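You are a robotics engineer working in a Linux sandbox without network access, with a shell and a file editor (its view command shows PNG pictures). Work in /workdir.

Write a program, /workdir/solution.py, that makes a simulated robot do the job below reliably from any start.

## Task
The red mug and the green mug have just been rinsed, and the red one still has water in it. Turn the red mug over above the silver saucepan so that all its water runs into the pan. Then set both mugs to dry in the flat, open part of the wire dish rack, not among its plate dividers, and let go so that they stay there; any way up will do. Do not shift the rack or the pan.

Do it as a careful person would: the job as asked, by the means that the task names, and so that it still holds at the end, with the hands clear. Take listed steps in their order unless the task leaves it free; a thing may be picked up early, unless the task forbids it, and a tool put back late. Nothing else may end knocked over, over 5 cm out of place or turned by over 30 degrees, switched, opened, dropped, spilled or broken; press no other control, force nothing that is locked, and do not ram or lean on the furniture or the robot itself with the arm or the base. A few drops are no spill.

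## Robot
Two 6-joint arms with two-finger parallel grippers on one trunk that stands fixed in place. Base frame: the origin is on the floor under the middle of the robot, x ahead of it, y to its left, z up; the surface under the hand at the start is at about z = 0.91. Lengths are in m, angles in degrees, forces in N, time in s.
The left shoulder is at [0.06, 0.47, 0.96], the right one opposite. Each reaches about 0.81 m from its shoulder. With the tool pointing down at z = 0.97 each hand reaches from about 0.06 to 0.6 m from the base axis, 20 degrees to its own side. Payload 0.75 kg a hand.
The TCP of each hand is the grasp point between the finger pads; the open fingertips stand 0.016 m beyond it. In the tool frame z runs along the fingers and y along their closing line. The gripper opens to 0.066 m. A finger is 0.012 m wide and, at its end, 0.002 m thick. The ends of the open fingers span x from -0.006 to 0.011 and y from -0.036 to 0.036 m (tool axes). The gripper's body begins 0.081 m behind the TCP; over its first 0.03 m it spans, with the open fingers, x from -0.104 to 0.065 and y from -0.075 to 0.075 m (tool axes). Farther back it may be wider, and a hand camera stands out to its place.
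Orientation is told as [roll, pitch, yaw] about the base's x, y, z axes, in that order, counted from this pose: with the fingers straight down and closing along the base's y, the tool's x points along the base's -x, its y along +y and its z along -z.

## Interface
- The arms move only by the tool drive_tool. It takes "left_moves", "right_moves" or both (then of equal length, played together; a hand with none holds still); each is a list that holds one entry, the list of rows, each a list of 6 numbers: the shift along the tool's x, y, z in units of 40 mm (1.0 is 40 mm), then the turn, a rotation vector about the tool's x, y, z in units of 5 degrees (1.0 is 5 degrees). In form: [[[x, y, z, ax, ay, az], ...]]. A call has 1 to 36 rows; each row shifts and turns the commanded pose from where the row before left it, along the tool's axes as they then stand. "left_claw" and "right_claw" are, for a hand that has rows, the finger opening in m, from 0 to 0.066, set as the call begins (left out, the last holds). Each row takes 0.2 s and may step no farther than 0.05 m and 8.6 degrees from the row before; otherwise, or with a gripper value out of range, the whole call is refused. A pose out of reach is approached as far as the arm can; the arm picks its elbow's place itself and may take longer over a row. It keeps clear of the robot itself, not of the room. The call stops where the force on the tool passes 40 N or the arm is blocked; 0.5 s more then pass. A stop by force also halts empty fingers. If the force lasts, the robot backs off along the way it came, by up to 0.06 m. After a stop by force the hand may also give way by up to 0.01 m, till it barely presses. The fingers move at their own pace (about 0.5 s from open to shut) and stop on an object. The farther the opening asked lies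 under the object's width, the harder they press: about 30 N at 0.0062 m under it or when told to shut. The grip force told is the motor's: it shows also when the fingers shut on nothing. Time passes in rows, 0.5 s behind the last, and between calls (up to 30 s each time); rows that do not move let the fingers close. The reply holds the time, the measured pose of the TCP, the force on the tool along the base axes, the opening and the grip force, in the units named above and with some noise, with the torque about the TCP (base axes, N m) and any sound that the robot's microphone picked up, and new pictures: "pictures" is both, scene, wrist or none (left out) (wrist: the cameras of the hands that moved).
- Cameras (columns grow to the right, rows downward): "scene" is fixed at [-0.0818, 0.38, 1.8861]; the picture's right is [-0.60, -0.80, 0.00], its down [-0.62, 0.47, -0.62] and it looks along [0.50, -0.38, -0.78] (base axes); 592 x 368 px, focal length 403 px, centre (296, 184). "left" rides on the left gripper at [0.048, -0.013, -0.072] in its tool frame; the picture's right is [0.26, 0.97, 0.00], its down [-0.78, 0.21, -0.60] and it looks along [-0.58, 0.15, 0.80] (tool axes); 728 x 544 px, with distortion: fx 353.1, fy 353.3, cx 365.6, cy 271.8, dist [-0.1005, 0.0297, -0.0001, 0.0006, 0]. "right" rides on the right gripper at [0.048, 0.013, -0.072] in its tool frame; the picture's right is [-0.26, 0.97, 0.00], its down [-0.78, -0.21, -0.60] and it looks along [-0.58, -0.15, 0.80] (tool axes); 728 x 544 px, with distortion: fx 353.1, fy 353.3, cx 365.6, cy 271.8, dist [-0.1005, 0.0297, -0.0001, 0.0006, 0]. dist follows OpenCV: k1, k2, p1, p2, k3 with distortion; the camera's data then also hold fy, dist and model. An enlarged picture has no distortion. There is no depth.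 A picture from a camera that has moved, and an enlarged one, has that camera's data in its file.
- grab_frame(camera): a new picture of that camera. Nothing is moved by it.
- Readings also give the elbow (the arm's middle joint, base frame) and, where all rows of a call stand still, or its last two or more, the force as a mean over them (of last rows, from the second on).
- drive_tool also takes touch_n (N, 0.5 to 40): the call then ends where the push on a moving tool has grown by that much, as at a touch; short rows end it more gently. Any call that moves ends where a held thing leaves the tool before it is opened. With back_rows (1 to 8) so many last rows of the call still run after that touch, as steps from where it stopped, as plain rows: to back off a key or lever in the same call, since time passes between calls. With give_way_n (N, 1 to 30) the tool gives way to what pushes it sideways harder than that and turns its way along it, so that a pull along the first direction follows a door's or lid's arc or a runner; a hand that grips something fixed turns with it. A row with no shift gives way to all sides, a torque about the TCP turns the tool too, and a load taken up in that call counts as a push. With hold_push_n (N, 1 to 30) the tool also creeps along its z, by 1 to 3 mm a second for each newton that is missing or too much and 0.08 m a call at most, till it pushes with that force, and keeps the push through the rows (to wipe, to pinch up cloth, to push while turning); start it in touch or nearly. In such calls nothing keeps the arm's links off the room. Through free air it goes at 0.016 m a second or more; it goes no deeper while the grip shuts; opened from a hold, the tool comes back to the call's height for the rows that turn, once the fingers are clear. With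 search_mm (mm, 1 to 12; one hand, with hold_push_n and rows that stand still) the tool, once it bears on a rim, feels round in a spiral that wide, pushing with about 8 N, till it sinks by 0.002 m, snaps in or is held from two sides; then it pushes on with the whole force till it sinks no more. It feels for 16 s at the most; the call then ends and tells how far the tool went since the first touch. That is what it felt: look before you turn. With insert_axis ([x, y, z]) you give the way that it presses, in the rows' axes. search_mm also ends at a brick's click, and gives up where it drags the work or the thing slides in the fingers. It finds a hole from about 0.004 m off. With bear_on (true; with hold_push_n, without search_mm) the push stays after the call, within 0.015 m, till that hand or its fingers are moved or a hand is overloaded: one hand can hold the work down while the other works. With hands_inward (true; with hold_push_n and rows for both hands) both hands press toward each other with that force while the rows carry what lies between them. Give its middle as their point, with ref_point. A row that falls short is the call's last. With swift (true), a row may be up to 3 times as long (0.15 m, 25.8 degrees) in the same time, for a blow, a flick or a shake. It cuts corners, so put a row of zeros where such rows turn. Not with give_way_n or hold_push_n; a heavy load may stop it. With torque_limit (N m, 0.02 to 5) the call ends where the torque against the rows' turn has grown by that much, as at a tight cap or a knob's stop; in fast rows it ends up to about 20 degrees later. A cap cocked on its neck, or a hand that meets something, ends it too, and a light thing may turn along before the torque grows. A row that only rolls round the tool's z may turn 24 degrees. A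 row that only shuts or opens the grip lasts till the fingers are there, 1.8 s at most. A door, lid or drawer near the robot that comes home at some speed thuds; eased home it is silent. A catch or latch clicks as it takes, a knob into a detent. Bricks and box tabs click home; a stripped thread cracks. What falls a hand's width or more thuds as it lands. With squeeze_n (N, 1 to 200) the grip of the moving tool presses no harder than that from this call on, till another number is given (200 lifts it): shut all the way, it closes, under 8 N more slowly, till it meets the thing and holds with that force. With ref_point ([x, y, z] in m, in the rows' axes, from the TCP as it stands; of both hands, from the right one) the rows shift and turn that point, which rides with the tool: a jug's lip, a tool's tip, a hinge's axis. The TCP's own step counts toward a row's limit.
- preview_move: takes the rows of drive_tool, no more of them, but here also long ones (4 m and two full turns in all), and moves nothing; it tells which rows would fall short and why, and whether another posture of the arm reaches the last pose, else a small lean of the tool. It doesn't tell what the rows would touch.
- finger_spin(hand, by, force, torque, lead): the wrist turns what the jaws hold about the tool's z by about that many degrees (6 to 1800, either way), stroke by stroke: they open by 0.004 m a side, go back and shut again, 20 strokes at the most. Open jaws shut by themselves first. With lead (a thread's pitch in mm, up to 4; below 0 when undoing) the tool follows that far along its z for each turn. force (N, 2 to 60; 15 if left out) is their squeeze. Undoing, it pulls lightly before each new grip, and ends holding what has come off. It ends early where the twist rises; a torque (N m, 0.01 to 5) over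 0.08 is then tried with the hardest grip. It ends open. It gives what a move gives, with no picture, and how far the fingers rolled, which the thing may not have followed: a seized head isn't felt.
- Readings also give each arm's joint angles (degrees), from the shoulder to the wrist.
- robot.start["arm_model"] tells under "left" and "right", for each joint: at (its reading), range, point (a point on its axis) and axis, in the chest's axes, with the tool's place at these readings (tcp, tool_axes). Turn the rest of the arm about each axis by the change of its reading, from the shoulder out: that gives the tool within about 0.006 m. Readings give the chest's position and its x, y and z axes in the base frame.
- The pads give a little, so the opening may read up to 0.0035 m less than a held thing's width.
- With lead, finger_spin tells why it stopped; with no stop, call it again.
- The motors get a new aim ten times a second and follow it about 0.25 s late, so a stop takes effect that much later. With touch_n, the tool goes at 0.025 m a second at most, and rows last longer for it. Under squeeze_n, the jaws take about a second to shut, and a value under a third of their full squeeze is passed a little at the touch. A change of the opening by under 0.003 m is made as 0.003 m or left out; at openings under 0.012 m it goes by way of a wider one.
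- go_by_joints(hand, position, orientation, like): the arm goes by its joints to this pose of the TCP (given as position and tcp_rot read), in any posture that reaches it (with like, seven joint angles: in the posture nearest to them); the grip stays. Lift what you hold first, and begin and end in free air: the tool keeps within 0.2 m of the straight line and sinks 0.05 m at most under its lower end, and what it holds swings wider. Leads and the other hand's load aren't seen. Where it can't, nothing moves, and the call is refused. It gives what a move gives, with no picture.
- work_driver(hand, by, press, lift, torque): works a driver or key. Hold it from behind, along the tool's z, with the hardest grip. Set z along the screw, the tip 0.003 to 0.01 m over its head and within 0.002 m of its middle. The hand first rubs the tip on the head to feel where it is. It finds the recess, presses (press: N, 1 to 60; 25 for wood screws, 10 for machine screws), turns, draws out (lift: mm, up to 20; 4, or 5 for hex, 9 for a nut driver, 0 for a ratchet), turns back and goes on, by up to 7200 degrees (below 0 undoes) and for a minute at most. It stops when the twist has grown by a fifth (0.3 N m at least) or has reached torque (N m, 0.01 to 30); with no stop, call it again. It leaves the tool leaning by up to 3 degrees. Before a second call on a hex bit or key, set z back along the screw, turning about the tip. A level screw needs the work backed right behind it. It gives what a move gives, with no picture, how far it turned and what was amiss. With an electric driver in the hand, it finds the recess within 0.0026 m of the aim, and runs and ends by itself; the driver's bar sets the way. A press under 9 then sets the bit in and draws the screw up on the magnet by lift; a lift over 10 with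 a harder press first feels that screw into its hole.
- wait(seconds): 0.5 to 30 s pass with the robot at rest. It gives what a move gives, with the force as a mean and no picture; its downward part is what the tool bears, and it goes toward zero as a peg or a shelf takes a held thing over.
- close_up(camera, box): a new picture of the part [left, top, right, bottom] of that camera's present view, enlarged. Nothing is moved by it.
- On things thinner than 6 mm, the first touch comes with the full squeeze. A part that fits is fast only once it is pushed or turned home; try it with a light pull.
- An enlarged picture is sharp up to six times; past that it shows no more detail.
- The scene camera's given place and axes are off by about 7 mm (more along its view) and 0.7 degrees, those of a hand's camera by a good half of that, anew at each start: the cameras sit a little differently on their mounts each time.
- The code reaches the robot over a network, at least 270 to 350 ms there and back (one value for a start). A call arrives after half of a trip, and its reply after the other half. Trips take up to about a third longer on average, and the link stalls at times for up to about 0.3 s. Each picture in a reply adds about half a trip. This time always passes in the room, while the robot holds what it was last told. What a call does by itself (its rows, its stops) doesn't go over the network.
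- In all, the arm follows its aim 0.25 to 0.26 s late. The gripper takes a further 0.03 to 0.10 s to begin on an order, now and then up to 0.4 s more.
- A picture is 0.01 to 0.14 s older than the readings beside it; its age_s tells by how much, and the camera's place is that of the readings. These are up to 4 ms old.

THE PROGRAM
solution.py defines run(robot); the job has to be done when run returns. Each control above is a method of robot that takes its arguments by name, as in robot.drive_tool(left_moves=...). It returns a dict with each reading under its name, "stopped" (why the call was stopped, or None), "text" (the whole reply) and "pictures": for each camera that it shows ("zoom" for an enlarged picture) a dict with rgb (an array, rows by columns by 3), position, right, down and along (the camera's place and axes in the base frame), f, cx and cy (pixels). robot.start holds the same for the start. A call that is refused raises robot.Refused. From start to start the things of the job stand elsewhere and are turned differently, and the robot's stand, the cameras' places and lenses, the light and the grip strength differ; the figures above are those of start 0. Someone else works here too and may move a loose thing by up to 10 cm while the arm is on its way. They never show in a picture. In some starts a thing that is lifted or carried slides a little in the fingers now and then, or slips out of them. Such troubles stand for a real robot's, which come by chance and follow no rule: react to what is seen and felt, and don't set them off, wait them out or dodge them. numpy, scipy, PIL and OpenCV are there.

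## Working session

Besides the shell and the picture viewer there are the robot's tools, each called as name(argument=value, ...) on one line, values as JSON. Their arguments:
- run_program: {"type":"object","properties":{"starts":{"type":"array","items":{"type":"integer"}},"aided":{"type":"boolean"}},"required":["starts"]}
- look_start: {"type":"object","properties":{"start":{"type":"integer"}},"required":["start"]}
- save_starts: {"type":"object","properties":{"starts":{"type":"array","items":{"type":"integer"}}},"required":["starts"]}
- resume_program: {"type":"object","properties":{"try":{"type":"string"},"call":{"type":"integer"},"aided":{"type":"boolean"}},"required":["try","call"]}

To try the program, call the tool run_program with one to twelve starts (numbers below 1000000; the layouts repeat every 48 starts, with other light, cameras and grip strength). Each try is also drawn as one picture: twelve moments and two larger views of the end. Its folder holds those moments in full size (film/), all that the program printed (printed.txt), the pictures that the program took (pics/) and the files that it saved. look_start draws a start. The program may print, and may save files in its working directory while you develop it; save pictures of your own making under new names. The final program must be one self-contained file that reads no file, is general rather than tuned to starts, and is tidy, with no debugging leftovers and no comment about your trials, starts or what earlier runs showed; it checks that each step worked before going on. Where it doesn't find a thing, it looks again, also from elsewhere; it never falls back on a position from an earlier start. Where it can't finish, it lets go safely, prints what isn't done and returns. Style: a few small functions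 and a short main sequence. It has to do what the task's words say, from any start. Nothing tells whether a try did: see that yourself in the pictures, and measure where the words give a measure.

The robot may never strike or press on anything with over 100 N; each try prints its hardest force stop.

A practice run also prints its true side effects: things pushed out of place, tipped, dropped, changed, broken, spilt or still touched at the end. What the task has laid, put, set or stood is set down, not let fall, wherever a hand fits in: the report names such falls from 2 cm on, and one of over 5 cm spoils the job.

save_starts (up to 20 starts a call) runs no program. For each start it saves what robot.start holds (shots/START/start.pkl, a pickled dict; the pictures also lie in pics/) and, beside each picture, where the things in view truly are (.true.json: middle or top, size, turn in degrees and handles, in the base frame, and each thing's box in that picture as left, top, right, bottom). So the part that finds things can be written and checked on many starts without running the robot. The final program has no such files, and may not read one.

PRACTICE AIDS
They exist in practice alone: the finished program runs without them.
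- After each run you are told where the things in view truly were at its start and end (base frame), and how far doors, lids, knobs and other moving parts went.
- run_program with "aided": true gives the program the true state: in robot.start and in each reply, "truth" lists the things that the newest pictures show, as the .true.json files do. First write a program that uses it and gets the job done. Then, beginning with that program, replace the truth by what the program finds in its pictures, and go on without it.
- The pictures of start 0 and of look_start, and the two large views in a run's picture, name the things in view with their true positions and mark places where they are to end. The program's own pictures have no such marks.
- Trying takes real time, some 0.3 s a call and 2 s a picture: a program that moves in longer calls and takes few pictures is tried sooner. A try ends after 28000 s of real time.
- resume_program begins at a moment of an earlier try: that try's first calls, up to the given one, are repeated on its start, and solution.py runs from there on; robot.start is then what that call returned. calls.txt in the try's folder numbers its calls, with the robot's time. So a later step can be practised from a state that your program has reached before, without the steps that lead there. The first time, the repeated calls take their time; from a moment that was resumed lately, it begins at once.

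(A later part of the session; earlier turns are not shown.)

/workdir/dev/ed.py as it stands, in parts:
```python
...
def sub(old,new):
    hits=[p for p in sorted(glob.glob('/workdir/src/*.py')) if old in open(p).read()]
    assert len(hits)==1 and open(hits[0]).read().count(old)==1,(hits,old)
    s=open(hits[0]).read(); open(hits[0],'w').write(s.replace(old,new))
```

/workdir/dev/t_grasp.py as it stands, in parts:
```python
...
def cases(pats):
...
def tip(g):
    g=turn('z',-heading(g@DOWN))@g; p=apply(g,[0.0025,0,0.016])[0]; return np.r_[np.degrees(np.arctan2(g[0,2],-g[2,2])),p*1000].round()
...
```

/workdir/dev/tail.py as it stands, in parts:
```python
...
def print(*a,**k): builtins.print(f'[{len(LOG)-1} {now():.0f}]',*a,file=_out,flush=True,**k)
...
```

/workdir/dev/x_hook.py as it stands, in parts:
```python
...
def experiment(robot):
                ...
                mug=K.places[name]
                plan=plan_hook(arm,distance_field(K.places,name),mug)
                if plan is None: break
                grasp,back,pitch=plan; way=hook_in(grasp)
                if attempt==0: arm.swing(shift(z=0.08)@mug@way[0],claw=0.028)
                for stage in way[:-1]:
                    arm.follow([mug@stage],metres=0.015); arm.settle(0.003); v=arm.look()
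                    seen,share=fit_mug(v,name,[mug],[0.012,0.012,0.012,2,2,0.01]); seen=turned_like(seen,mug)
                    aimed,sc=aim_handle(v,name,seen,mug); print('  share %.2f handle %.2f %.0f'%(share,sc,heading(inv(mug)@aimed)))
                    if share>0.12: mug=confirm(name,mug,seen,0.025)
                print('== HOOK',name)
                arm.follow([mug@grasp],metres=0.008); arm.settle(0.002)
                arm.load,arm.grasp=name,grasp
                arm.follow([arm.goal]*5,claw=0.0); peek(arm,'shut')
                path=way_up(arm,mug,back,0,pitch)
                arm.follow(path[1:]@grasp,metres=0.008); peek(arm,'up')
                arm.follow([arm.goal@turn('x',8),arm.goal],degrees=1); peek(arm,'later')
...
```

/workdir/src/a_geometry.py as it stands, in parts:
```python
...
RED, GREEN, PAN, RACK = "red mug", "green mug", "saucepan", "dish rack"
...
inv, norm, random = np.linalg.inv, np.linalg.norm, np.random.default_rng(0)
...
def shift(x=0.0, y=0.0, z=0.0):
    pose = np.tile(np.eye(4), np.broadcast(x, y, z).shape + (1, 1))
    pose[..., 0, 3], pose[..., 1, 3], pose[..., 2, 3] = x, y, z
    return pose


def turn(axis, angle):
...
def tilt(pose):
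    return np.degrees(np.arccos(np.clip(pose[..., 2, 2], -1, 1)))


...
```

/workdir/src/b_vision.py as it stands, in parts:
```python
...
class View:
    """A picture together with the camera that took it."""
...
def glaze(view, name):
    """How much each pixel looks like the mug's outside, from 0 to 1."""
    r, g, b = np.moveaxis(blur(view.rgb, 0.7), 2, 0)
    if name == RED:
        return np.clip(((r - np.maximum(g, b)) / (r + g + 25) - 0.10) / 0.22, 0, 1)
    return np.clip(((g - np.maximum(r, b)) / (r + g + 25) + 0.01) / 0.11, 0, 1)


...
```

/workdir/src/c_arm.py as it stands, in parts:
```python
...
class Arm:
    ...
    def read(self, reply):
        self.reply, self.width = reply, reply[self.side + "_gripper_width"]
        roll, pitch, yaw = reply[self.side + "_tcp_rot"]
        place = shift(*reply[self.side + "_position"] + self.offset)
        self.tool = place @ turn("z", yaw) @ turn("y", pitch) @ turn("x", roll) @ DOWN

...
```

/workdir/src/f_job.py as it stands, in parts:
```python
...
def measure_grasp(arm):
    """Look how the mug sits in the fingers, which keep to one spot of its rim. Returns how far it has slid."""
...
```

```bash
cd /workdir; cat src/e_kitchen.py src/f_job.py
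```

```text
# ---------------------------------------------------------------- keeping track of things

Finder = namedtuple("Finder", "search locate size height")
FINDERS = {RACK: Finder(search_rack, locate_rack, 0.26, 0.05), PAN: Finder(search_pan, locate_pan, 0.26, PAN_H),
           RED: Finder(partial(search_mug, name=RED), partial(locate_mug, name=RED), 0.15, MUG_H),
           GREEN: Finder(partial(search_mug, name=GREEN), partial(locate_mug, name=GREEN), 0.15, MUG_H)}
WIDE, OPEN, RELEASED = 0.066, 0.042, 0.03


class Kitchen:
    """The arms, where things stand now and stood at first as the scene camera sees it, and where each mug goes next."""

    def __init__(self, robot):
        self.robot, self.places, self.first = robot, {}, {}
        self.bound_for = {RED: PAN, GREEN: RACK}
        self.arms = [Arm(robot, "left"), Arm(robot, "right")]
        self.camera = View(robot.start["pictures"]["scene"])

    def park(self, but=None):
        for arm in self.arms:
            if arm is not but:
                arm.park()

    def close_up(self, name, near):
        size, half = self.camera.rgb.shape[1::-1], FINDERS[name].size * self.camera.scale(near)
        middle = np.clip(self.camera.project(near[:3, 3] + [0, 0, 0.06]), 0, size)
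        box = np.clip([middle - half, middle + half], 0, size).astype(int).ravel().tolist()
        return View(self.robot.close_up(camera="scene", box=box)["pictures"]["zoom"])

    def hand_view(self, arm, near, distance, aside=0):
        self.park(but=arm)
        arm.swing(plan_look(arm, near, distance, aside), claw=OPEN)
        return arm.look()

    def views(self, name):
        """Views that may show the thing, each with where and how widely to search it; the likeliest first."""
        self.park()
        if name in self.places:
            yield self.close_up(name, self.places[name]), self.places[name], 0.11
        overview = View(self.robot.grab_frame(camera="scene")["pictures"]["scene"])
        for guess in peaks(*FINDERS[name].search(overview, upright(0.55, 0), 0.42), 4, 0.1):
            yield self.close_up(name, guess), guess, 0.07
        for arm in self.arms:
            for x, y in ((0.38, 0.15), (0.65, 0.15), (0.5, 0.38)):
                near = upright(x, np.copysign(y, arm.shoulder[1]))
                yield self.hand_view(arm, near, 0.36), near, 0.2

    def in_rack(self, pose, middle, half_x, half_y):
        return (np.abs((inv(self.places[RACK]) @ pose)[:2, 3] - [0, middle]) < [half_x, half_y]).all()

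    def locate(self, name, view, near, span):
        """The thing's pose, standing on the counter or the rack's floor; None if this view doesn't show it."""
        pose = FINDERS[name].locate(view, near, span)
        if pose is None:
            return None
        raised = name in (RED, GREEN) and self.in_rack(onto_plane(view, pose, MUG_H, COUNTER), 0, 0.2, 0.15)
        return onto_plane(view, pose, FINDERS[name].height, COUNTER + RACK_FLOOR * raised)

    def find(self, name):
        for view in self.views(name):
            pose = self.locate(name, *view)
            if pose is not None:
                self.places[name] = pose
                self.first.setdefault(name, pose)
                return pose
        raise Setback(f"the {name} is not to be seen")

    def glance(self, name):
        """Whether the scene camera, with the arms where they are, sees that a thing has been moved."""
        seen = self.locate(name, self.close_up(name, self.places[name]), self.places[name], 0.11)
        moved = seen is not None and apart(seen, self.places[name]) > 0.015
        if moved:
            self.places[name] = seen
        return moved

    def inspect(self, arm, name):
        """Look at a mug from close by, where its handle shows best."""
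        place = self.places[name]
        seen = self.locate(name, self.hand_view(arm, place, 0.27), place, 0.12)
        if seen is None:
            raise Setback(f"the {name} is not where it was")
        self.places[name] = seen if apart(seen, place) > 0.04 else turned_like(place, seen)

    def align(self, arm):
        """Tie an arm's readings to the scene camera's by a look at the rack."""
        rack = self.places[RACK]
        for aside in (0, 25, -25):
            seen = track_rack(self.hand_view(arm, rack @ shift(0, RACK_FLAT / 2), 0.36, aside), rack)
            if seen is not None:
                return arm.correct((rack @ inv(seen) @ arm.tool - arm.tool)[:3, 3])
        raise Setback(f"the {arm.side} hand's camera doesn't see the rack")

    def holder(self, name):
        return next((arm for arm in self.arms if arm.load == name), None)

    def racked(self, mug):
        return self.in_rack(mug @ shift(z=MUG_H / 2), RACK_FLAT, 0.18, 0.055)

    def next_use(self, arm, name):
        field = distance_field(self.places, name)
        if self.bound_for[name] == PAN:
            return Pouring(arm, field, self.places[PAN])
        flat = self.places[RACK] @ shift(0, RACK_FLAT, RACK_FLOOR)
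        return Putting(arm, field, flat, [(-0.15, 0.15), (-0.03, 0.03)], upright(flat[0, 3], arm.shoulder[1]))

    def passing(self, arm, name):
        """Standing a mug for another grasp, on the strip of counter where the mugs stood at first."""
        x, y = np.array([self.first[thing][:2, 3] for thing in (RED, GREEN, PAN)]).T
        near, far = x[:2].min(), x[:2].max() + 0.02
        wish = upright(far, np.clip(self.places[self.bound_for[name]][1, 3], -0.05, 0.05))
        return Putting(arm, distance_field(self.places, name), upright(0, 0), [(near, far), (y.min(), y.max())], wish)


# ---------------------------------------------------------------- handling the mugs

def confirm(name, expected, seen, within):
    """The pose at which a mug was seen, if that is about where it was expected."""
    if seen is None or apart(seen @ shift(z=MUG_H), expected @ shift(z=MUG_H)) > within:
        raise Setback(f"the {name} has been moved")
    return turned_like(seen, expected)


def approach(arm, name, mug, way, claw):
    """Go along the way toward a mug, all but the last step, steering by the hand's camera. Returns the mug's pose."""
    arm.swing(mug @ way[0], claw=claw)
    arm.settle(0.005)
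    mug = confirm(name, mug, locate_mug(arm.look(), mug, 0.04, name), 0.025)
    for stage in way[1:-1]:
        arm.follow([mug @ stage], metres=0.015)
        arm.settle(0.004)
        seen, share = fit_mug(arm.look(), name, [mug], [0.008, 0.008, 0.008, 2, 2, 0.01])
        mug = confirm(name, mug, seen if share > 0.12 else None, 0.012)
    return mug


def measure_grasp(arm):
    """Look how the mug sits in the fingers, which keep to one spot of its rim. Returns how far it has slid."""
    starts = arm.tool @ turn("y", [0, -12, 12, -24, 24]) @ inv(arm.grasp)
    mug, share = fit_mug(arm.look(), arm.load, starts, [0.006, 0.006, 0.006, 6, 6, 0.01])
    if share < 0.12:
        return 0.0
    grasp = inv(mug) @ arm.tool
    spots = [np.degrees(np.arctan2(pose[1, 3], pose[0, 3])) for pose in (arm.grasp, grasp)]
    arm.grasp = turn("z", spots[0] - spots[1]) @ grasp
    return norm(apply(mug, MUG_BALLS[:, :3]) - apply(starts[0], MUG_BALLS[:, :3]), axis=1).max()


def pick_up(arm, name, mug, grasp, back, pitch):
    mug = approach(arm, name, mug, way_in(grasp), OPEN)
    arm.follow([mug @ grasp], metres=0.008)
    arm.settle(0.002)
    arm.load, arm.grasp = name, grasp
    arm.follow([arm.goal] * 5, claw=0.0)
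    arm.follow(way_up(arm, mug, back, 0, pitch)[1:] @ grasp, metres=0.008)
    measure_grasp(arm)


def drag(arm, name, way, mugs):
    sag = arm.bias
    lower(arm, approach(arm, name, mugs[0], way, WIDE) @ way[-1])
    try:
        arm.follow(mugs[1:] @ inv(mugs[0]) @ arm.goal, metres=0.006, degrees=3)
    finally:
        arm.bias = sag
        arm.follow([shift(z=0.06) @ arm.goal])


def fetch(kitchen, name):
    """Pick a mug up with a grasp that serves its next use or, failing that, with one to pass it on. Returns the arm."""
    arms = sorted(kitchen.arms, key=lambda arm: norm(arm.shoulder - kitchen.places[kitchen.bound_for[name]][:3, 3]))
    kitchen.inspect(arms[0], name)
    for use in (kitchen.next_use, kitchen.passing):
        for arm in arms:
            plan = plan_grasp(kitchen.places[name], use(arm, name))
            if plan is not None:
                kitchen.park(but=arm)
                pick_up(arm, name, kitchen.places[name], *plan)
                return arm
    for arm in arms if fallen(kitchen.places[name]) else []:
        plan = plan_drag(kitchen.places[name], kitchen.passing(arm, name))
        if plan is not None:
            kitchen.park(but=arm)
            drag(arm, name, *plan)
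            raise Setback(f"the fallen {name} had to be turned first")
    raise Setback(f"no hand can take the {name}")


def bring(kitchen, arm, use, needed=-0.3):
    """Carry the held mug to where its use begins; plan anew if it slid or a thing was moved meanwhile.

    Returns the mug's path from there, or None if there is none with the `needed` margin.
    """
    for _ in range(3):
        path = plan_path(use(arm, arm.load), needed)
        if path is None:
            break
        arm.swing(path[0] @ arm.grasp)
        arm.settle(0.005)
        moved = [kitchen.glance(name) for name in FINDERS if name != arm.load]
        if measure_grasp(arm) < 0.012 and not any(moved):
            break
    return path


def pour(arm, path):
    tools = path @ arm.grasp
    try:
        for part in np.array_split(tools[1:], 5):
            arm.follow(part, degrees=2.5)
            arm.trim()
        arm.robot.wait(seconds=2)
        measure_grasp(arm)
        if tilt(arm.tool @ inv(arm.grasp)) < 115:
            raise Setback("the mug has not turned over")
    finally:
        way_back = arm.onward(tools[::-1])
        for first in range(0, len(way_back), 5):
            arm.follow(way_back[first:first + 5])
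            arm.trim()


def lower(arm, spot):
    """Let the tool down toward `spot` in small steps, till it stays behind because the mug is borne."""
    for height in np.arange(0.015, -0.06, -0.006):
        before = arm.tool[2, 3]
        arm.follow([shift(z=height) @ spot], metres=0.004)
        if before - arm.tool[2, 3] > 0.003:
            arm.trim()
        elif arm.tool[2, 3] > arm.aim[2, 3] + 0.003:
            break
    if abs(arm.tool[2, 3] - spot[2, 3]) > 0.018:
        raise Setback("the mug is not borne where it should be")


def put_down(arm, path):
    tools, sag = path @ arm.grasp, arm.bias
    try:
        arm.follow(tools[1:-1], metres=0.015)
        arm.settle(0.004)
        lower(arm, tools[-1])
        arm.load, arm.bias = None, np.zeros(6)
        arm.follow([arm.tool] * 4, claw=RELEASED)
    finally:
        arm.bias = sag
        arm.follow(arm.onward(tools[::-1]), metres=0.02)


def set_down(kitchen, arm, path=None):
    """Stand the held mug at the end of the path, or else on the counter, and see that it stands."""
    name = arm.load
    path = bring(kitchen, arm, kitchen.passing) if path is None else path
    if path is None:
        raise Setback(f"the {name} can't be set down")
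    put_down(arm, path)
    kitchen.places[name] = path[-1]
    kitchen.find(name)


# ---------------------------------------------------------------- the job

def survey(kitchen):
    """find the rack, the saucepan and the mugs"""
    for name in FINDERS:
        kitchen.find(name)
    for arm in kitchen.arms:
        kitchen.align(arm)


def empty_red_mug(kitchen):
    """pour the red mug's water into the saucepan"""
    if not kitchen.holder(RED) and fallen(kitchen.find(RED)):
        print("Not done: the red mug has fallen over, and what it held is spilt")
    else:
        arm = kitchen.holder(RED) or fetch(kitchen, RED)
        path = bring(kitchen, arm, kitchen.next_use)
        if path is None:
            set_down(kitchen, arm)
            raise Setback("pouring needs another grasp")
        pour(arm, path)
    kitchen.bound_for[RED] = RACK


def rack_mugs(kitchen):
    """stand both mugs in the flat part of the rack"""
    held = [arm.load for arm in kitchen.arms if arm.load]
    for name in held + sorted([GREEN, RED], key=lambda name: fallen(kitchen.places[name])):
        if arm := kitchen.holder(name):
            set_down(kitchen, arm, bring(kitchen, arm, kitchen.next_use, needed=0.5))
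        elif not kitchen.racked(kitchen.find(name)):
            arm = fetch(kitchen, name)
            set_down(kitchen, arm, bring(kitchen, arm, kitchen.next_use))
    kitchen.find(RACK)
    if not all(kitchen.racked(kitchen.find(name)) for name in (RED, GREEN)):
        raise Setback("a mug is not yet in the flat part of the rack")


def clear_hands(kitchen):
    """put everything down and take the hands away"""
    for arm in kitchen.arms:
        if arm.load:
            set_down(kitchen, arm)
    kitchen.park()


def persist(step, kitchen):
    for _ in range(10):
        try:
            step(kitchen)
            return True
        except (Setback, kitchen.robot.Refused) as setback:
            print("Setback:", setback)
    return False


def run(robot):
    kitchen, steps = Kitchen(robot), [survey, empty_red_mug, rack_mugs]
    while steps and persist(steps[0], kitchen):
        steps.pop(0)
    if not persist(clear_hands, kitchen):
        steps.append(clear_hands)
    for step in steps:
        print("Not done:", step.__doc__)
```

```bash
cd /workdir; cat dev/tail.py; echo ------; cat dev/lib.py; echo ------; cat dev/l_grasp.py; echo ------; cat dev/t_grasp4.py; echo ------; cat dev/x_resume.py dev/x_go.py; echo -----; cat dev/ed.py; ls dev; ls runs | tail -30
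```

```text
import pickle,builtins,time,traceback
_out=open('out.txt','w')
LOG=[]
def now(): return next((r['t'] for n,k,r in LOG[::-1] if 't' in r),0)
def print(*a,**k): builtins.print(f'[{len(LOG)-1} {now():.0f}]',*a,file=_out,flush=True,**k)
np.set_printoptions(suppress=True,linewidth=200,precision=3)
def d6(A,B):
    s=untwist(inv(A)@B); return np.r_[s[:3]*1000,np.degrees(s[3:])].round(1)
def pz(T): return None if T is None else f'({T[0,3]:.3f} {T[1,3]:.3f} {T[2,3]:.3f} h{heading(T):.0f} t{tilt(T):.0f})'
def TRUTH(name,T):
    tr=next((r['truth'] for n,k,r in LOG[::-1] if r.get('truth')),None)
    if not tr or T is None: return ''
    if name==RACK: c=[upright(*o['top'][:2],o['yaw'])@shift(0,0.083) for o in tr if o['name']=='dish rack' and 'top' in o]; return 'T'+pz(c[0]) if c else ''
    if name==PAN: c=[upright(*o['centre'][:2],o['yaw'])@shift(-0.0825) for o in tr if o['name']=='saucepan']; return 'T'+pz(c[0]) if c else ''
    c=sorted([o for o in tr if o['name']=='mug'],key=lambda o:norm(np.array(o['centre'])-apply(T,[0.019,0,0.047])[0]))
    if not c: return ''
    o=c[0]
    if o['tilt']>45: return f"T{o['centre']} yaw{o['yaw']} tilt{o['tilt']} mine {apply(T,[0.019,0,0.0475])[0]} axis {heading(T@turn('y',-90)):.0f}"
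    return 'T'+pz(upright(*o['centre'][:2],o['yaw'],o['centre'][2]-0.0475)@shift(-0.019))+f" tilt{o['tilt']}"
class Proxy:
    def __init__(s,r): s.r=r; s.start=r.start; s.Refused=r.Refused; LOG.append(('start',{},r.start))
    def __getattr__(s,n):
        def call(**k):
            r=getattr(s.r,n)(**k); LOG.append((n,k,r))
            if 'sound' in r['text'] or 'heard' in r['text']: print('SOUND',[l for l in r['text'].split('\n') if 'sound' in l or 'heard' in l])
            if r.get('stopped') or 'out of reach' in r['text']: print('STOP',r.get('stopped'),[l[:150] for l in r['text'].split('\n') if 'reach' in l])
            return r
        return call
def trace(owner,name,after=None,before=None):
    f=globals()[name] if owner is None else getattr(owner,name)
    def g(*a,**k):
        if before: before(*a,**k)
        r=f(*a,**k)
        if after: after(r,*a,**k)
        return r
    if owner is None: globals()[name]=g
    else: setattr(owner,name,g)
N={}
def _fo(r,*a):
    r=(0,round(r[1]/a[0].scale(a[3]@shift(z=MUG_H))),round(r[2]/a[0].scale(a[3]@shift(z=MUG_H))))
    if r[1]>=N.get('m',(0,0))[0]: N['m']=r[1:]
def note():
    s=' '.join(f'{k}={v}' for k,v in N.items()); N.clear(); return s
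trace(None,'fit_outline',_fo)
trace(None,'fit_rack',lambda r,*a:N.update(rack=round(float(r[0]),2)))
trace(None,'search_pan',lambda r,*a:N.update(pan=round(float(r[1].max()),2),at=r[0][r[1].argmax()][:2,3]))
trace(Kitchen,'locate',lambda r,s,name,v,near,span:print('locate',name,span,pz(r),TRUTH(name,r if r is not None else near),note()))
trace(Arm,'correct',lambda r,s,e:print('align',s.side,(e*1000).round(),note()))
trace(None,'confirm',None,lambda name,e,s,w:print('  confirm',None if s is None else ((s@shift(z=MUG_H)-e@shift(z=MUG_H))[:3,3]*1000).round(1),pz(s),note()))
def tip(g):
    g=turn('z',-heading(g@DOWN))@g; p=apply(g,[0.0025,0,0.016])[0]; return f'tip(lean {np.degrees(np.arctan2(g[0,2],-g[2,2])):.0f} t {p[0]*1000:.1f} r {p[1]*1000:.1f} z {p[2]*1000:.1f})'
def _mg0(arm): N['old']=arm.grasp
def _mg(r,arm):
    old=N.pop('old'); m=arm.tool@inv(arm.grasp); print('  grasp slid %.1f'%(r*1000),tip(old),tip(arm.grasp),'w',arm.width,pz(m),TRUTH(arm.load,m),note())
trace(None,'measure_grasp',_mg,_mg0)
_optimise=optimise
def optimise(rate,bounds,count,needed=0.0):
    best=_optimise(rate,bounds,count,-99); margins,cost=rate(*best[:,None,None]); least=np.array([m.min() for m in margins])
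    if len(bounds)>3: print('plan',least.round(1),best.round(2),'%.2f'%cost[0,0])
    return best if least.min()>needed else None
trace(None,'lower',lambda r,arm,spot:print('  lowered',((arm.tool-spot)[:3,3]*1000).round(1),((arm.tool-arm.aim)[:3,3]*1000).round(1),arm.reply[arm.side+'_wrist_force'],pz(arm.tool@inv(arm.grasp)) if arm.load else ''))
for _n in ('pick_up','pour','put_down','drag'): trace(None,_n,None,lambda arm,*a,_n=_n:print('==',_n,arm.side))
_run=run
def run(robot):
    t=time.process_time()
    try: globals().get('experiment',_run)(Proxy(robot))
    except Exception: print(traceback.format_exc()); raise
    finally: print('END cpu %.0f'%(time.process_time()-t)); pickle.dump(LOG,open('log.pkl','wb'))
------
import glob,sys,pickle,json,time
sys.path.insert(0,'/workdir')
from montage import montage
for _f in sorted(glob.glob('/workdir/src/*.py')): exec(compile(open(_f).read(),_f,'exec'))
np.set_printoptions(suppress=True,linewidth=200,precision=3)
def load(path):
    d=json.load(open(path.replace('.png','.json')))
    d={k:(np.array(v,float) if isinstance(v,list) else v) for k,v in d.items()}
    d['rgb']=cv2.imread(path)[...,::-1].copy(); return d
def canvas(v,k=1): return cv2.resize(v.rgb[...,::-1].astype(np.uint8),None,fx=k,fy=k,interpolation=cv2.INTER_CUBIC)
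def dots(im,v,P,col=(0,255,255),k=1,r=1):
    for u in (v.project(P)+0.5)*k-0.5:
        if (np.abs(u)<5000).all(): cv2.circle(im,tuple((u*16).astype(int)),int(16*r),col,-1,cv2.LINE_AA,4)
def draw_mug(im,v,T,k=1,col=(0,255,255)):
    dots(im,v,apply(T,mug_outline(apply(inv(T),v.eye)[0])[0]),col,k,0.7); dots(im,v,apply(T,HANDLE),(255,255,0),k,1.5)
def true_things(T):
    out={}
    mugs=sorted([o for o in T if o['name']=='mug' and o['centre'][1]>-0.4],key=lambda o:o['centre'][1])
    for c,o in zip((RED,GREEN),mugs): out[c]=upright(*o['centre'][:2],o['yaw'])@shift(-0.019)
    for o in T:
        if o['name']=='saucepan': out[PAN]=upright(*o['centre'][:2],o['yaw'])@shift(-0.0825)
        if o['name']=='dish rack' and 'top' in o: out[RACK]=upright(*o['top'][:2],o['yaw'])@shift(0,0.083)
    return out
def start_truth(s):
    T=[]
    for k in (s,s%48,s%48+48):
        try: T=json.load(open(f'/workdir/shots/{k}/pics/000_scene.true.json'))['things']
        except FileNotFoundError: continue
        t=true_things(T)
        if len(t)==4: return t
    return t
def diff(A,B): return np.round(np.r_[(A[:3,3]-B[:3,3])*1000,wrap(heading(A)-heading(B))]).astype(int)
------
exec(open('/workdir/dev/lib.py').read())
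ims=[]
for a in sys.argv[1:]:
    run,i=a.split(':'); L=pickle.load(open(f'runs/{run}/log.pkl','rb')); r=L[int(i)][2]
    c,p=next(iter(r['pictures'].items())); ims.append(canvas(View(p)))
while len(ims)%2: ims.append(ims[0]*0)
cv2.imwrite('v/g.png',np.vstack([np.hstack(ims[i:i+2]) for i in range(0,len(ims),2)]))
------
__name__='x'; exec(open('/workdir/dev/t_grasp.py').read())
C=pickle.load(open('v/grasps.pkl','rb')); rng=np.random.default_rng(1); bad=0; n=0; E=[]; SH=[]
_fo=fit_outline; M=[]
def fit_outline(*a):
    r=_fo(*a); M.append(r); return r
class A: pass
t=time.time()
for d,i,p,tool,g,new,tt in C[int(sys.argv[1])::int(sys.argv[2])]:
    v=View(p); name=max((RED,GREEN),key=lambda n:(glaze(v,n)>0.9).sum()); res=[]
    for k in range(3):
        pert=np.zeros(6) if k==0 else np.r_[rng.normal(0,[0.003,0.001,0.003]),np.radians([rng.normal(0,2),(-1)**k*rng.uniform(8,20),rng.normal(0,3)])]
        a=A(); a.tool=tool; a.grasp=g@twist(pert); a.load=name; a.look=lambda:v; M.clear()
        if abs(tip(a.grasp)[0])>45: continue
        measure_grasp(a); res.append(np.r_[tip(a.grasp),round(tilt(tool@inv(a.grasp))-tt)]); m=max(M,key=lambda m:m[1]); SH.append(m[1]/m[2])
    res=np.array(res); spread=np.ptp(res,axis=0); E.append(spread); n+=1
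    if spread[0]>5 or spread[3]>5 or abs(res[:,4]).max()>9: print(d,i,tip(g),*res,flush=True); bad+=1
print(n,bad,'spread',np.mean(E,0),'share',np.percentile(SH,[0,5,50]),'%.1fs'%((time.time()-t)/n/3))
------

import glob,re
def restore(robot):
    """Rebuild the kitchen of the resumed try."""
    for d in sorted(glob.glob('/workdir/runs/0*_start*')):
        try: lines=open(d+'/calls.txt').read()
        except OSError: continue
        if d.split('/')[-1] not in TRIES: continue
        L=pickle.load(open(d+'/log.pkl','rb'))
        hit=[i for i,(n,k,r) in enumerate(L) if 'left_position' in r and abs(r['t']-robot.start['t'])<0.3 and norm(np.subtract(r['left_position'],robot.start['left_position']))<0.003]
        if hit: break
    now_=robot.start; robot.start=L[0][2]; K=Kitchen(robot); robot.start=now_; print('resumed',d,hit)
    for l in open(d+'/out.txt'):
        if int(l[1:].split()[0])>hit[0]: break
        m=re.search(r'locate (.*?) 0.\d+ \((\S+) (\S+) (\S+) h(\S+) t0',l)
        if m and ' 0.12 ' not in l: K.places[m[1]]=upright(float(m[2]),float(m[3]),float(m[5]),float(m[4])); K.first.setdefault(m[1],K.places[m[1]])
        m=re.search(r'align (\w+) \[(.*?)\]',l)
        if m: K.arms[m[1]=='right'].correct(np.array(m[2].split(),float)/1000)
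    for a in K.arms: a.read(now_); a.goal=a.aim=a.tool
    K.bound_for[RED]=RACK
    return K
TRIES=['020_start1041','019_start2','019_start21','019_start23','019_start7','018_start10']

def experiment(robot):
    kitchen=restore(robot)
    for step in (rack_mugs,clear_hands): print(step.__name__,persist(step,kitchen))
-----
import glob
def sub(old,new):
    hits=[p for p in sorted(glob.glob('/workdir/src/*.py')) if old in open(p).read()]
    assert len(hits)==1 and open(hits[0]).read().count(old)==1,(hits,old)
    s=open(hits[0]).read(); open(hits[0],'w').write(s.replace(old,new))
base.py
ed.py
err.pkl
exp_grip.py
exp_slip.py
hand.pkl
hook.py
kin0.py
l_calls.py
l_edge.py
l_force.py
l_grasp.py
l_lay.py
l_lying.py
l_pics.py
l_slide.py
l_slips.py
l_tip.py
lib.py
m1.py
m2.py
pan.pkl
rk.py
survey.pkl
t_coarse.py
t_drag.py
t_err.py
t_fallplan.py
t_fill.py
t_grasp.py
t_grasp2.py
t_grasp3.py
t_grasp4.py
t_hand.py
t_hand2.py
t_hook.py
t_left.py
t_loc.py
t_lying.py
t_neg.py
t_pan.py
t_pan2.py
t_pan3.py
t_ph.py
t_plan.py
t_plan2.py
t_pour.py
t_rack.py
t_rack2.py
t_reg.py
t_ridge.py
t_rk.py
t_rk2.py
t_rk3.py
t_rk4.py
t_rk5.py
t_sole.py
tail.py
viz.py
x_cap.py
x_deep.py
x_drop.py
x_go.py
x_hook.py
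x_resume.py
020_start1039
020_start1041
020_start1048
020_start1054
021_start1041
022_start1041
023_start1041
024_start23
025_start1108
025_start1110
025_start1112
025_start1114
025_start1115
025_start1117
025_start1119
025_start1121
025_start1122
025_start1124
025_start1128
025_start1150
026_start1039
026_start1041
026_start1048
026_start1108
026_start1117
026_start1150
027_start1039
027_start1108
027_start1117
027_start1150
```

```bash
cd /workdir; cut -c1-230 runs/025_start1114/out.txt | tail -42; python dev/l_grasp.py 025_start1114:100 026_start1150:64; cut -c1-200 runs/026_start1150/out.txt | grep -n "slid" | head -20
```

```text
[157 447]   confirm [ 0.1 -0.2 -1.4] (0.503 -0.018 0.908 h-9 t2) m=(82, 144)
[159 449]   confirm [ 0.1 -0.2 -0.6] (0.503 -0.018 0.908 h-9 t3) m=(62, 143)
[166 462]   grasp slid 10.5 tip(lean 35 t 7.0 r 36.0 z 76.1) tip(lean 36 t 7.6 r 39.9 z 74.1) w 0.006 (0.491 -0.019 1.090 h-11 t18) T(0.496 -0.017 1.099 h-7 t0) tilt21 m=(38, 136)
[166 462] plan [1.1 0.4 0.9 2.7] [-0.02 -0.   10.25  0.   11.77 24.98] 1.18
[169 470] locate dish rack 0.11 (0.806 0.213 0.910 h-90 t0) T(0.820 0.200 0.910 h-90 t0) m=(949, 1087) rack=0.6
[170 470] locate saucepan 0.11 (0.670 -0.148 0.910 h-8 t0) T(0.681 -0.161 0.910 h-9 t0) pan=0.78 at=[ 0.67  -0.148]
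[171 470] locate green mug 0.11 (0.710 0.317 0.965 h-7 t54) T[0.758, 0.335, 0.984] yaw-19.0 tilt58 mine [0.745 0.348 0.985] axis 61 m=(75, 178)
[172 470]   grasp slid 17.5 tip(lean 36 t 7.6 r 39.9 z 74.1) tip(lean 26 t 6.1 r 38.8 z 67.8) w 0.0048 (0.730 0.230 1.094 h15 t35) T(0.717 0.228 1.092 h22 t0) tilt31 m=(47, 134)
[172 470] plan [ 0.4  0.3 -0.6  2.4] [-0.01 -0.01 15.86  0.   12.   26.05] 1.21
[172 470] plan [4.9 6.2 1.4 2.7] [ 0.52  0.08 18.39  0.    0.   17.09] 0.22
[175 484] locate dish rack 0.11 (0.806 0.213 0.910 h-90 t0) T(0.820 0.200 0.910 h-90 t0) m=(963, 1087) rack=0.63
[176 484] locate saucepan 0.11 (0.670 -0.148 0.910 h-8 t0) T(0.681 -0.161 0.910 h-9 t0) pan=0.78 at=[ 0.67  -0.148]
[177 484] locate green mug 0.11 (0.710 0.317 0.965 h-6 t53) T[0.758, 0.335, 0.984] yaw-19.0 tilt58 mine [0.746 0.348 0.985] axis 60 m=(109, 177)
[178 484]   grasp slid 4.9 tip(lean 26 t 6.1 r 38.8 z 67.8) tip(lean 24 t 6.7 r 39.8 z 70.2) w 0.0043 (0.520 0.074 1.071 h-3 t19) T(0.522 0.074 1.075 h7 t0) tilt17 m=(49, 135)
[178 484] == put_down left
[185 502]   lowered [0.2 0.6 0. ] [0.4 0.9 7. ] [14.1, -13.8, 13.1] (0.517 0.077 0.910 h-3 t1)
[190 518] locate red mug 0.11 (0.518 0.081 0.910 h4 t0) T(0.530 0.067 0.909 h7 t0) tilt0 m=(93, 173)
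[191 518] locate green mug 0.11 (0.710 0.317 0.965 h-8 t53) T[0.758, 0.335, 0.984] yaw-19.0 tilt58 mine [0.746 0.348 0.985] axis 60 m=(108, 177)
[192 518] locate dish rack 0.11 (0.806 0.213 0.910 h-90 t0) T(0.820 0.200 0.910 h-90 t0) m=(956, 1087) rack=0.62
[193 518] locate red mug 0.11 (0.518 0.080 0.910 h6 t0) T(0.530 0.067 0.909 h7 t0) tilt0 m=(90, 173)
[193 518] Setback: a mug is not yet in the flat part of the rack
[194 518] locate red mug 0.11 (0.518 0.080 0.910 h6 t0) T(0.530 0.067 0.909 h7 t0) tilt0 m=(91, 173)
[197 538] locate red mug 0.12 (0.513 0.077 0.910 h2 t0) T(0.530 0.067 0.909 h7 t0) tilt0 m=(101, 173)
[197 538] plan [1.2 0.7 0.7 2.8 1.6 1.5 2.7 4.6 5.4] [11.89  0.26 35.    0.02  7.45 -0.02 -0.   13.15  0.04 11.54 17.88] 1.59
[197 538] == pick_up left
[201 549]   confirm [-3.5 -0.7 -0.8] (0.518 0.078 0.909 h1 t2) m=(80, 147)
[203 552]   confirm [-0.1 -0.  -1.2] (0.518 0.079 0.908 h2 t2) m=(76, 144)
[205 554]   confirm [ 0.1 -0.5 -0.5] (0.519 0.078 0.908 h2 t3) m=(65, 143)
[212 567]   grasp slid 5.4 tip(lean 35 t 7.0 r 36.0 z 76.1) tip(lean 33 t 9.2 r 38.1 z 73.2) w 0.006 (0.504 0.084 1.039 h-3 t8) T(0.510 0.077 1.042 h0 t0) tilt5 m=(59, 140)
[212 567] plan [1.  0.7 0.5 2.7] [-0.01 -0.01  9.83  0.   12.   27.12] 1.21
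[216 575] locate dish rack 0.11 (0.806 0.213 0.910 h-90 t0) T(0.820 0.200 0.910 h-90 t0) m=(943, 1088) rack=0.59
[217 575] locate saucepan 0.11 (0.670 -0.148 0.910 h-8 t0) T(0.681 -0.161 0.910 h-9 t0) pan=0.78 at=[ 0.67  -0.148]
[218 575] locate green mug 0.11 (0.710 0.315 0.966 h-9 t55) T[0.758, 0.335, 0.984] yaw-19.0 tilt58 mine [0.745 0.347 0.985] axis 62 m=(78, 180)
[219 575]   grasp slid 2.5 tip(lean 33 t 9.2 r 38.1 z 73.2) tip(lean 33 t 10.0 r 37.8 z 71.5) w 0.006 (0.720 0.226 1.083 h17 t28) T(0.713 0.223 1.083 h20 t0) tilt25 m=(48, 135)
[219 575] == put_down left
[225 591]   lowered [0.8 0.1 0.4] [1.9 3.6 4.8] [25.9, -8.0, 12.5] (0.722 0.226 0.943 h16 t12)
[230 607] locate red mug 0.11 (0.721 0.237 0.934 h40 t0) T(0.733 0.223 0.933 h38 t0) tilt0 m=(96, 183)
[231 607] locate green mug 0.11 (0.710 0.316 0.966 h-7 t54) T[0.758, 0.335, 0.984] yaw-19.0 tilt58 mine [0.746 0.348 0.985] axis 61 m=(61, 176)
[232 607] locate dish rack 0.11 (0.806 0.213 0.910 h-90 t0) T(0.820 0.200 0.910 h-90 t0) m=(913, 1087) rack=0.58
[233 607] locate red mug 0.11 (0.721 0.235 0.934 h38 t0) T(0.733 0.223 0.933 h38 t0) tilt0 m=(100, 182)
[234 607] locate green mug 0.11 (0.710 0.316 0.966 h-7 t54) T[0.758, 0.335, 0.984] yaw-19.0 tilt58 mine [0.746 0.348 0.985] axis 61 m=(64, 176)
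[234 607] END cpu 135
28:[64 172]   grasp slid 38.4 tip(lean 13 t 2.5 r 36.0 z 43.3) tip(lean -11 t -6.6 r 32.5 z 52.6) w 0.0035 (0.362 0.210 1.054 h94 t20) T(0.379 0.250 1.035 h91 t0) tilt6 m=(30, 123)
```

View /workdir/v/g.png

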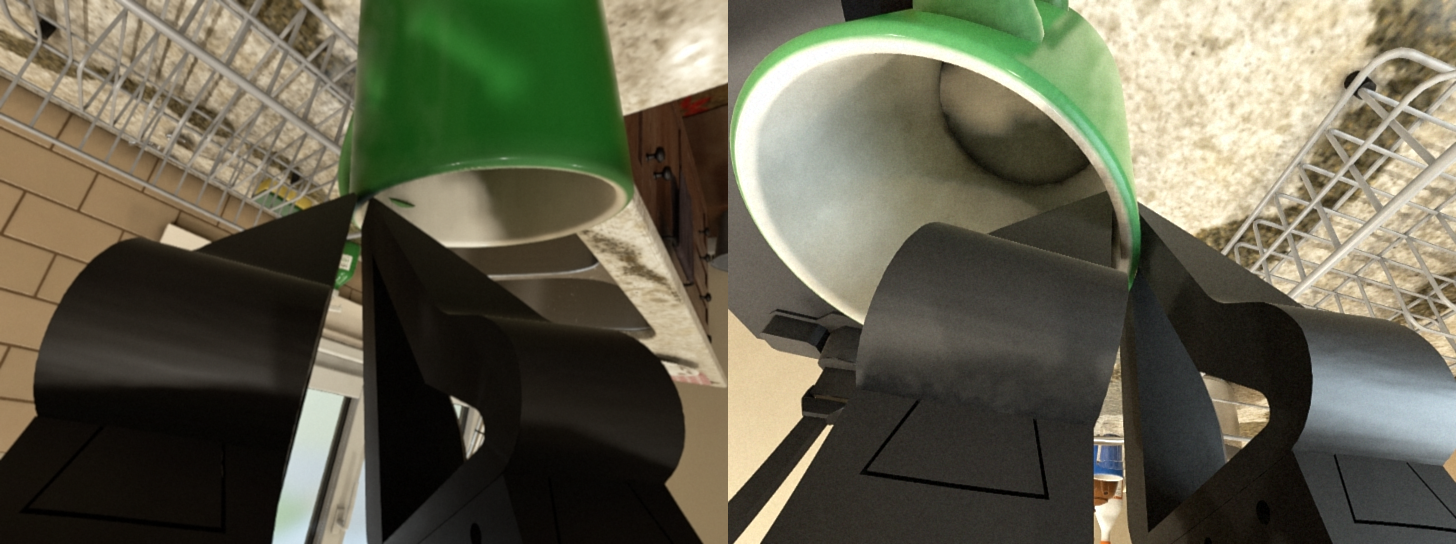

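```bash
cd /workdir; cut -c1-230 runs/025_start1114/out.txt | grep -n "" | sed -n '30,62p'; cat dev/t_grasp.py | head -60
```

```text
30:[73 204] locate red mug 0.11 (0.506 -0.053 0.910 h-40 t0) T(0.517 -0.066 0.909 h6 t0) tilt0 m=(80, 173)
31:[74 204] locate green mug 0.11 (0.532 0.189 0.910 h1 t0) T(0.545 0.175 0.909 h4 t0) tilt0 m=(94, 174)
32:[77 217] locate green mug 0.12 (0.529 0.183 0.910 h-1 t0) T(0.545 0.175 0.909 h4 t0) tilt0 m=(113, 174)
33:[77 217] plan [1.4 0.9 1.  2.7 1.2 2.5 2.7 4.4 3.6] [-6.24  0.28 34.46  0.   14.38 -0.11 -0.   13.5   0.    7.37 22.7 ] 1.10
34:[77 217] == pick_up left
35:[80 227]   confirm [-2.  -0.8 -1.2] (0.533 0.187 0.909 h-0 t2) m=(90, 156)
36:[83 231]   confirm None None m=(1, 145)
37:[83 231] Setback: the green mug has been moved
38:[86 243] locate green mug 0.11 (0.494 0.278 0.910 h4 t0) T(0.508 0.264 0.909 h4 t0) tilt0 m=(95, 175)
39:[88 251] locate green mug 0.12 (0.494 0.271 0.910 h-1 t0) T(0.508 0.264 0.909 h4 t0) tilt0 m=(109, 173)
40:[88 251] plan [1.2 0.8 1.  2.7 1.9 1.8 2.7 4.6 8.4] [50.71 -0.97 34.58  0.    7.45 -0.14 -0.    5.5   0.    7.78 23.04] 0.97
41:[88 251] == pick_up left
42:[90 262]   confirm [ 5.4 -8.7  0.5] (0.501 0.269 0.910 h3 t1) m=(85, 177)
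43:[93 266]   confirm [ 0.2  1.  -1.5] (0.501 0.270 0.909 h-1 t1) m=(64, 151)
44:[95 268]   confirm [-0.6  0.2  0.2] (0.501 0.272 0.909 h-1 t2) m=(58, 153)
45:[100 279]   grasp slid 8.5 tip(lean 35 t 6.9 r -36.0 z 76.0) tip(lean 36 t 5.0 r -31.1 z 73.0) w 0.0034 (0.504 0.265 1.065 h-7 t8) T(0.508 0.253 1.039 h4 t0) tilt16 m=(24, 148)
46:[100 279] plan [1.3 0.5 1.  2.7] [-0.14 -0.    8.81  0.    7.18 21.26] 0.67
47:[101 285] STOP stopped in row 13 (left hand): the held thing left the tool; the commanded pose is now the measured one []
48:[101 285] Setback: the mug is not in the fingers
49:[104 296] locate green mug 0.11 None T[0.758, 0.335, 0.984] yaw-19.0 tilt58 mine [0.513 0.277 0.958] axis -1 m=(0, 178)
50:[106 296] locate green mug 0.07 (0.709 0.318 0.964 h-7 t51) T[0.758, 0.335, 0.984] yaw-19.0 tilt58 mine [0.745 0.347 0.986] axis 58 m=(94, 178)
51:[107 296] locate red mug 0.11 (0.506 -0.053 0.910 h-40 t0) T(0.517 -0.066 0.909 h6 t0) tilt0 m=(80, 173)
52:[110 313] locate red mug 0.12 (0.496 -0.054 0.910 h2 t0) T(0.517 -0.066 0.909 h6 t0) tilt0 m=(94, 171)
53:[110 313] plan [ 1.3  0.7  0.7  2.7  1.3 -0.8  2.5  4.6  3.4] [16.89  0.99 35.    0.   13.28 -0.01 -0.   12.1   0.01 12.   22.39] 1.55
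54:[110 313] plan [ 0.4  0.  -2.3  2.8  2.3  1.9  2.7  2.8  3.4] [-18.1   -0.92  35.     0.    12.19   0.11  -0.01 -10.25   0.    12.    28.77] 2.48
55:[110 313] plan [ 2.9  5.   1.6  2.7  1.4 -0.8  2.4  4.6  3.4] [17.1   0.46 35.    0.   17.12  0.54  0.06 21.54  0.01  2.28 15.2 ] 0.57
56:[110 313] plan [6.1 4.1 1.4 2.7 1.9 1.5 2.7 2.5 3.4] [-11.91  -0.34  34.82   0.     9.61   0.51   0.01 -18.8    0.     0.09  16.54] 0.56
57:[112 341] == pick_up right
58:[117 355]   confirm [-6.3  4.7  1.9] (0.498 -0.046 0.912 h12 t2) m=(62, 143)
59:[120 359]   confirm [ 3.6 -3.1 -1.1] (0.501 -0.047 0.911 h2 t3) m=(64, 141)
60:[122 361]   confirm [ 2.8 -2.9 -1.4] (0.503 -0.049 0.910 h2 t4) m=(50, 140)
61:[126 371]   grasp slid 11.9 tip(lean 35 t 7.0 r -36.0 z 76.1) tip(lean 29 t 4.2 r -34.9 z 71.5) w 0.005 (0.512 -0.046 1.066 h-1 t15) T(0.515 -0.072 1.061 h3 t0) tilt9 m=(57, 147)
62:[126 371] plan [ 0.4  0.1 -2.6  2.9] [  0.11  -0.01 -12.65   0.    12.    24.03] 2.10
exec(open('/workdir/dev/lib.py').read())
import re,os
def cases(pats):
    out=[]
    for pat in pats:
        for d in sorted(glob.glob(f'runs/{pat}*')):
            if not os.path.exists(d+'/log.pkl'): continue
            L=pickle.load(open(d+'/log.pkl','rb')); side=None
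            for l in open(d+'/out.txt'):
                if 'Setback: the mug is not borne' in l: break
                m=re.match(r'\[(\d+) \d+\]\s+grasp slid \S+ tip\(lean (\S+) t (\S+) r (\S+) z (\S+)\) tip\(lean (\S+) ',l)
                if not m: continue
                i=int(m[1]); lean,t,r,z,new=map(float,m.groups()[1:])
                if lean>55: break
                side,p=next(iter(L[i][2]['pictures'].items()))
                rep=next(x[2] for x in L[i::-1] if side+'_position' in x[2])
                roll,pitch,yaw=rep[side+'_tcp_rot']; tool=shift(*rep[side+'_position'])@turn('z',yaw)@turn('y',pitch)@turn('x',roll)@DOWN
                g=shift(t/1e3,r/1e3,z/1e3)@turn('y',-lean)@DOWN@shift(-0.0025,0,-0.016)
                tt=re.search(r'tilt(\d+)',l)
                out.append((d[5:],i,p,tool,g,new,int(tt[1]) if tt else None))
    return out
def tip(g):
    g=turn('z',-heading(g@DOWN))@g; p=apply(g,[0.0025,0,0.016])[0]; return np.r_[np.degrees(np.arctan2(g[0,2],-g[2,2])),p*1000].round()
if __name__=='__main__':
    C=cases(['018','020']); pickle.dump(C,open('v/grasps.pkl','wb')); print(len(C))
    _fo=fit_outline; M=[]
    def fit_outline(*a):
        r=_fo(*a); M.append(r); return r
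    for d,i,p,tool,g,new,tt in C:
        v=View(p); name=max((RED,GREEN),key=lambda n:(glaze(v,n)>0.9).sum()); M.clear()
        T=fit_mug(v,name,tool@turn('y',[0,-12,12,-24,24])@inv(g),[0.006,0.006,0.006,6,6,0.01],0.12)
        if tip(g)[0]>=30 or abs(tilt(T)-tt)>8: print(d,i,tip(g),'true',tt,'got %.0f'%tilt(T),[(int(tip(inv(m[0])@tool)[0]),m[1],round(1000*(apply(inv(m[0]),v.eye)[0,2]-MUG_H))) for m in M])
```

```bash
cd /workdir; cat > dev/t_slid.py <<'EOF'
__name__='x'; exec(open('/workdir/dev/t_grasp.py').read())
C=[c for c in cases(sys.argv[2:])]
_fo=fit_outline; M=[]
def fit_outline(*a):
    r=_fo(*a); M.append(r); return r
class A: pass
for d,i,p,tool,g,new,tt in C:
    v=View(p); name=max((RED,GREEN),key=lambda n:(glaze(v,n)>0.9).sum())
    a=A(); a.tool=tool; a.grasp=g; a.load=name; a.look=lambda:v; M.clear(); t=time.time()
    try: s=measure_grasp(a)
    except Setback as e: s=-1
    m=max(M,key=lambda m:m[1]) 
    dz=tip(a.grasp)[3]-tip(g)[3]
    if sys.argv[1]=='all' or abs(dz)>7 or m[1]/m[2]<0.25: print(d,i,tip(g),tip(a.grasp),'tilt %.0f true %s'%(tilt(tool@inv(a.grasp)),tt),'share %.2f'%(m[1]/m[2]),[x is m for x in M].index(True),'%.1fs'%(time.time()-t),flush=True)
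EOF
python - <<'EOF'
exec(open('dev/ed.py').read())
sub('''    starts = arm.tool @ turn("y", [0, -12, 12, -24, 24]) @ inv(arm.grasp)
''','''    starts = np.vstack([arm.tool @ turn("y", [0, -12, 12, -24, 24]) @ inv(arm.grasp) @ shift(z=-sunk) for sunk in (0, 0.016)])
''')
EOF
python dev/t_slid.py all 025_start1114; python dev/t_slid.py some 025 026
```

```text
025_start1114 38 [ 35.   7. -36.  76.] [ 27.  -1. -38.  72.] tilt 25 true 19 share 0.38 1 0.3s
025_start1114 43 [ 27.  -0. -38.  72.] [ 28.   3. -36.  69.] tilt 1 true 5 share 0.44 0 0.3s
025_start1114 50 [ 28.   3. -36.  69.] [ 24.   1. -35.  73.] tilt 144 true 149 share 0.48 6 0.4s
025_start1114 60 [ 24.   4. -33.  75.] [ 24.   1. -36.  69.] tilt 17 true 15 share 0.43 0 0.5s
025_start1114 100 [ 35.   7. -36.  76.] [ 38.   6. -31.  93.] tilt 10 true 16 share 0.37 5 0.4s
025_start1114 126 [ 35.   7. -36.  76.] [ 35.   6. -36.  75.] tilt 11 true 9 share 0.39 0 0.4s
025_start1114 133 [ 29.   4. -35.  72.] [ 32.   5. -35.  73.] tilt 14 true 11 share 0.40 5 0.4s
025_start1114 166 [35.  7. 36. 76.] [36.  8. 40. 74.] tilt 18 true 21 share 0.31 0 0.4s
025_start1114 172 [36.  8. 40. 74.] [26.  6. 39. 68.] tilt 35 true 31 share 0.41 1 0.4s
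025_start1114 178 [26.  6. 39. 68.] [23.  7. 40. 70.] tilt 19 true 17 share 0.39 0 0.3s
025_start1114 212 [35.  7. 36. 76.] [33.  9. 38. 73.] tilt 8 true 5 share 0.42 0 0.3s
025_start1114 219 [33.  9. 38. 73.] [33. 10. 38. 71.] tilt 28 true 25 share 0.36 0 0.4s
025_start1108 108 [42.  8. 36. 78.] [27. 12. 40. 93.] tilt 81 true 66 share 0.19 6 0.4s
025_start1108 117 [14.  7. 38. 87.] [-11.  -0.  37.  75.] tilt 44 true 42 share 0.58 3 0.4s
025_start1114 100 [ 35.   7. -36.  76.] [ 38.   6. -31.  93.] tilt 10 true 16 share 0.37 5 0.4s
025_start1150 38 [ 35.   7. -36.  76.] [ 22.  14. -36.  67.] tilt 23 true 13 share 0.45 1 0.3s
026_start1039 44 [ 8.  2. 36. 42.] [ 5. -1. 38. 54.] tilt 5 true 3 share 0.48 2 0.3s
026_start1150 64 [13.  2. 36. 43.] [ 6.  5. 32. 64.] tilt 3 true 6 share 0.58 6 0.3s
```

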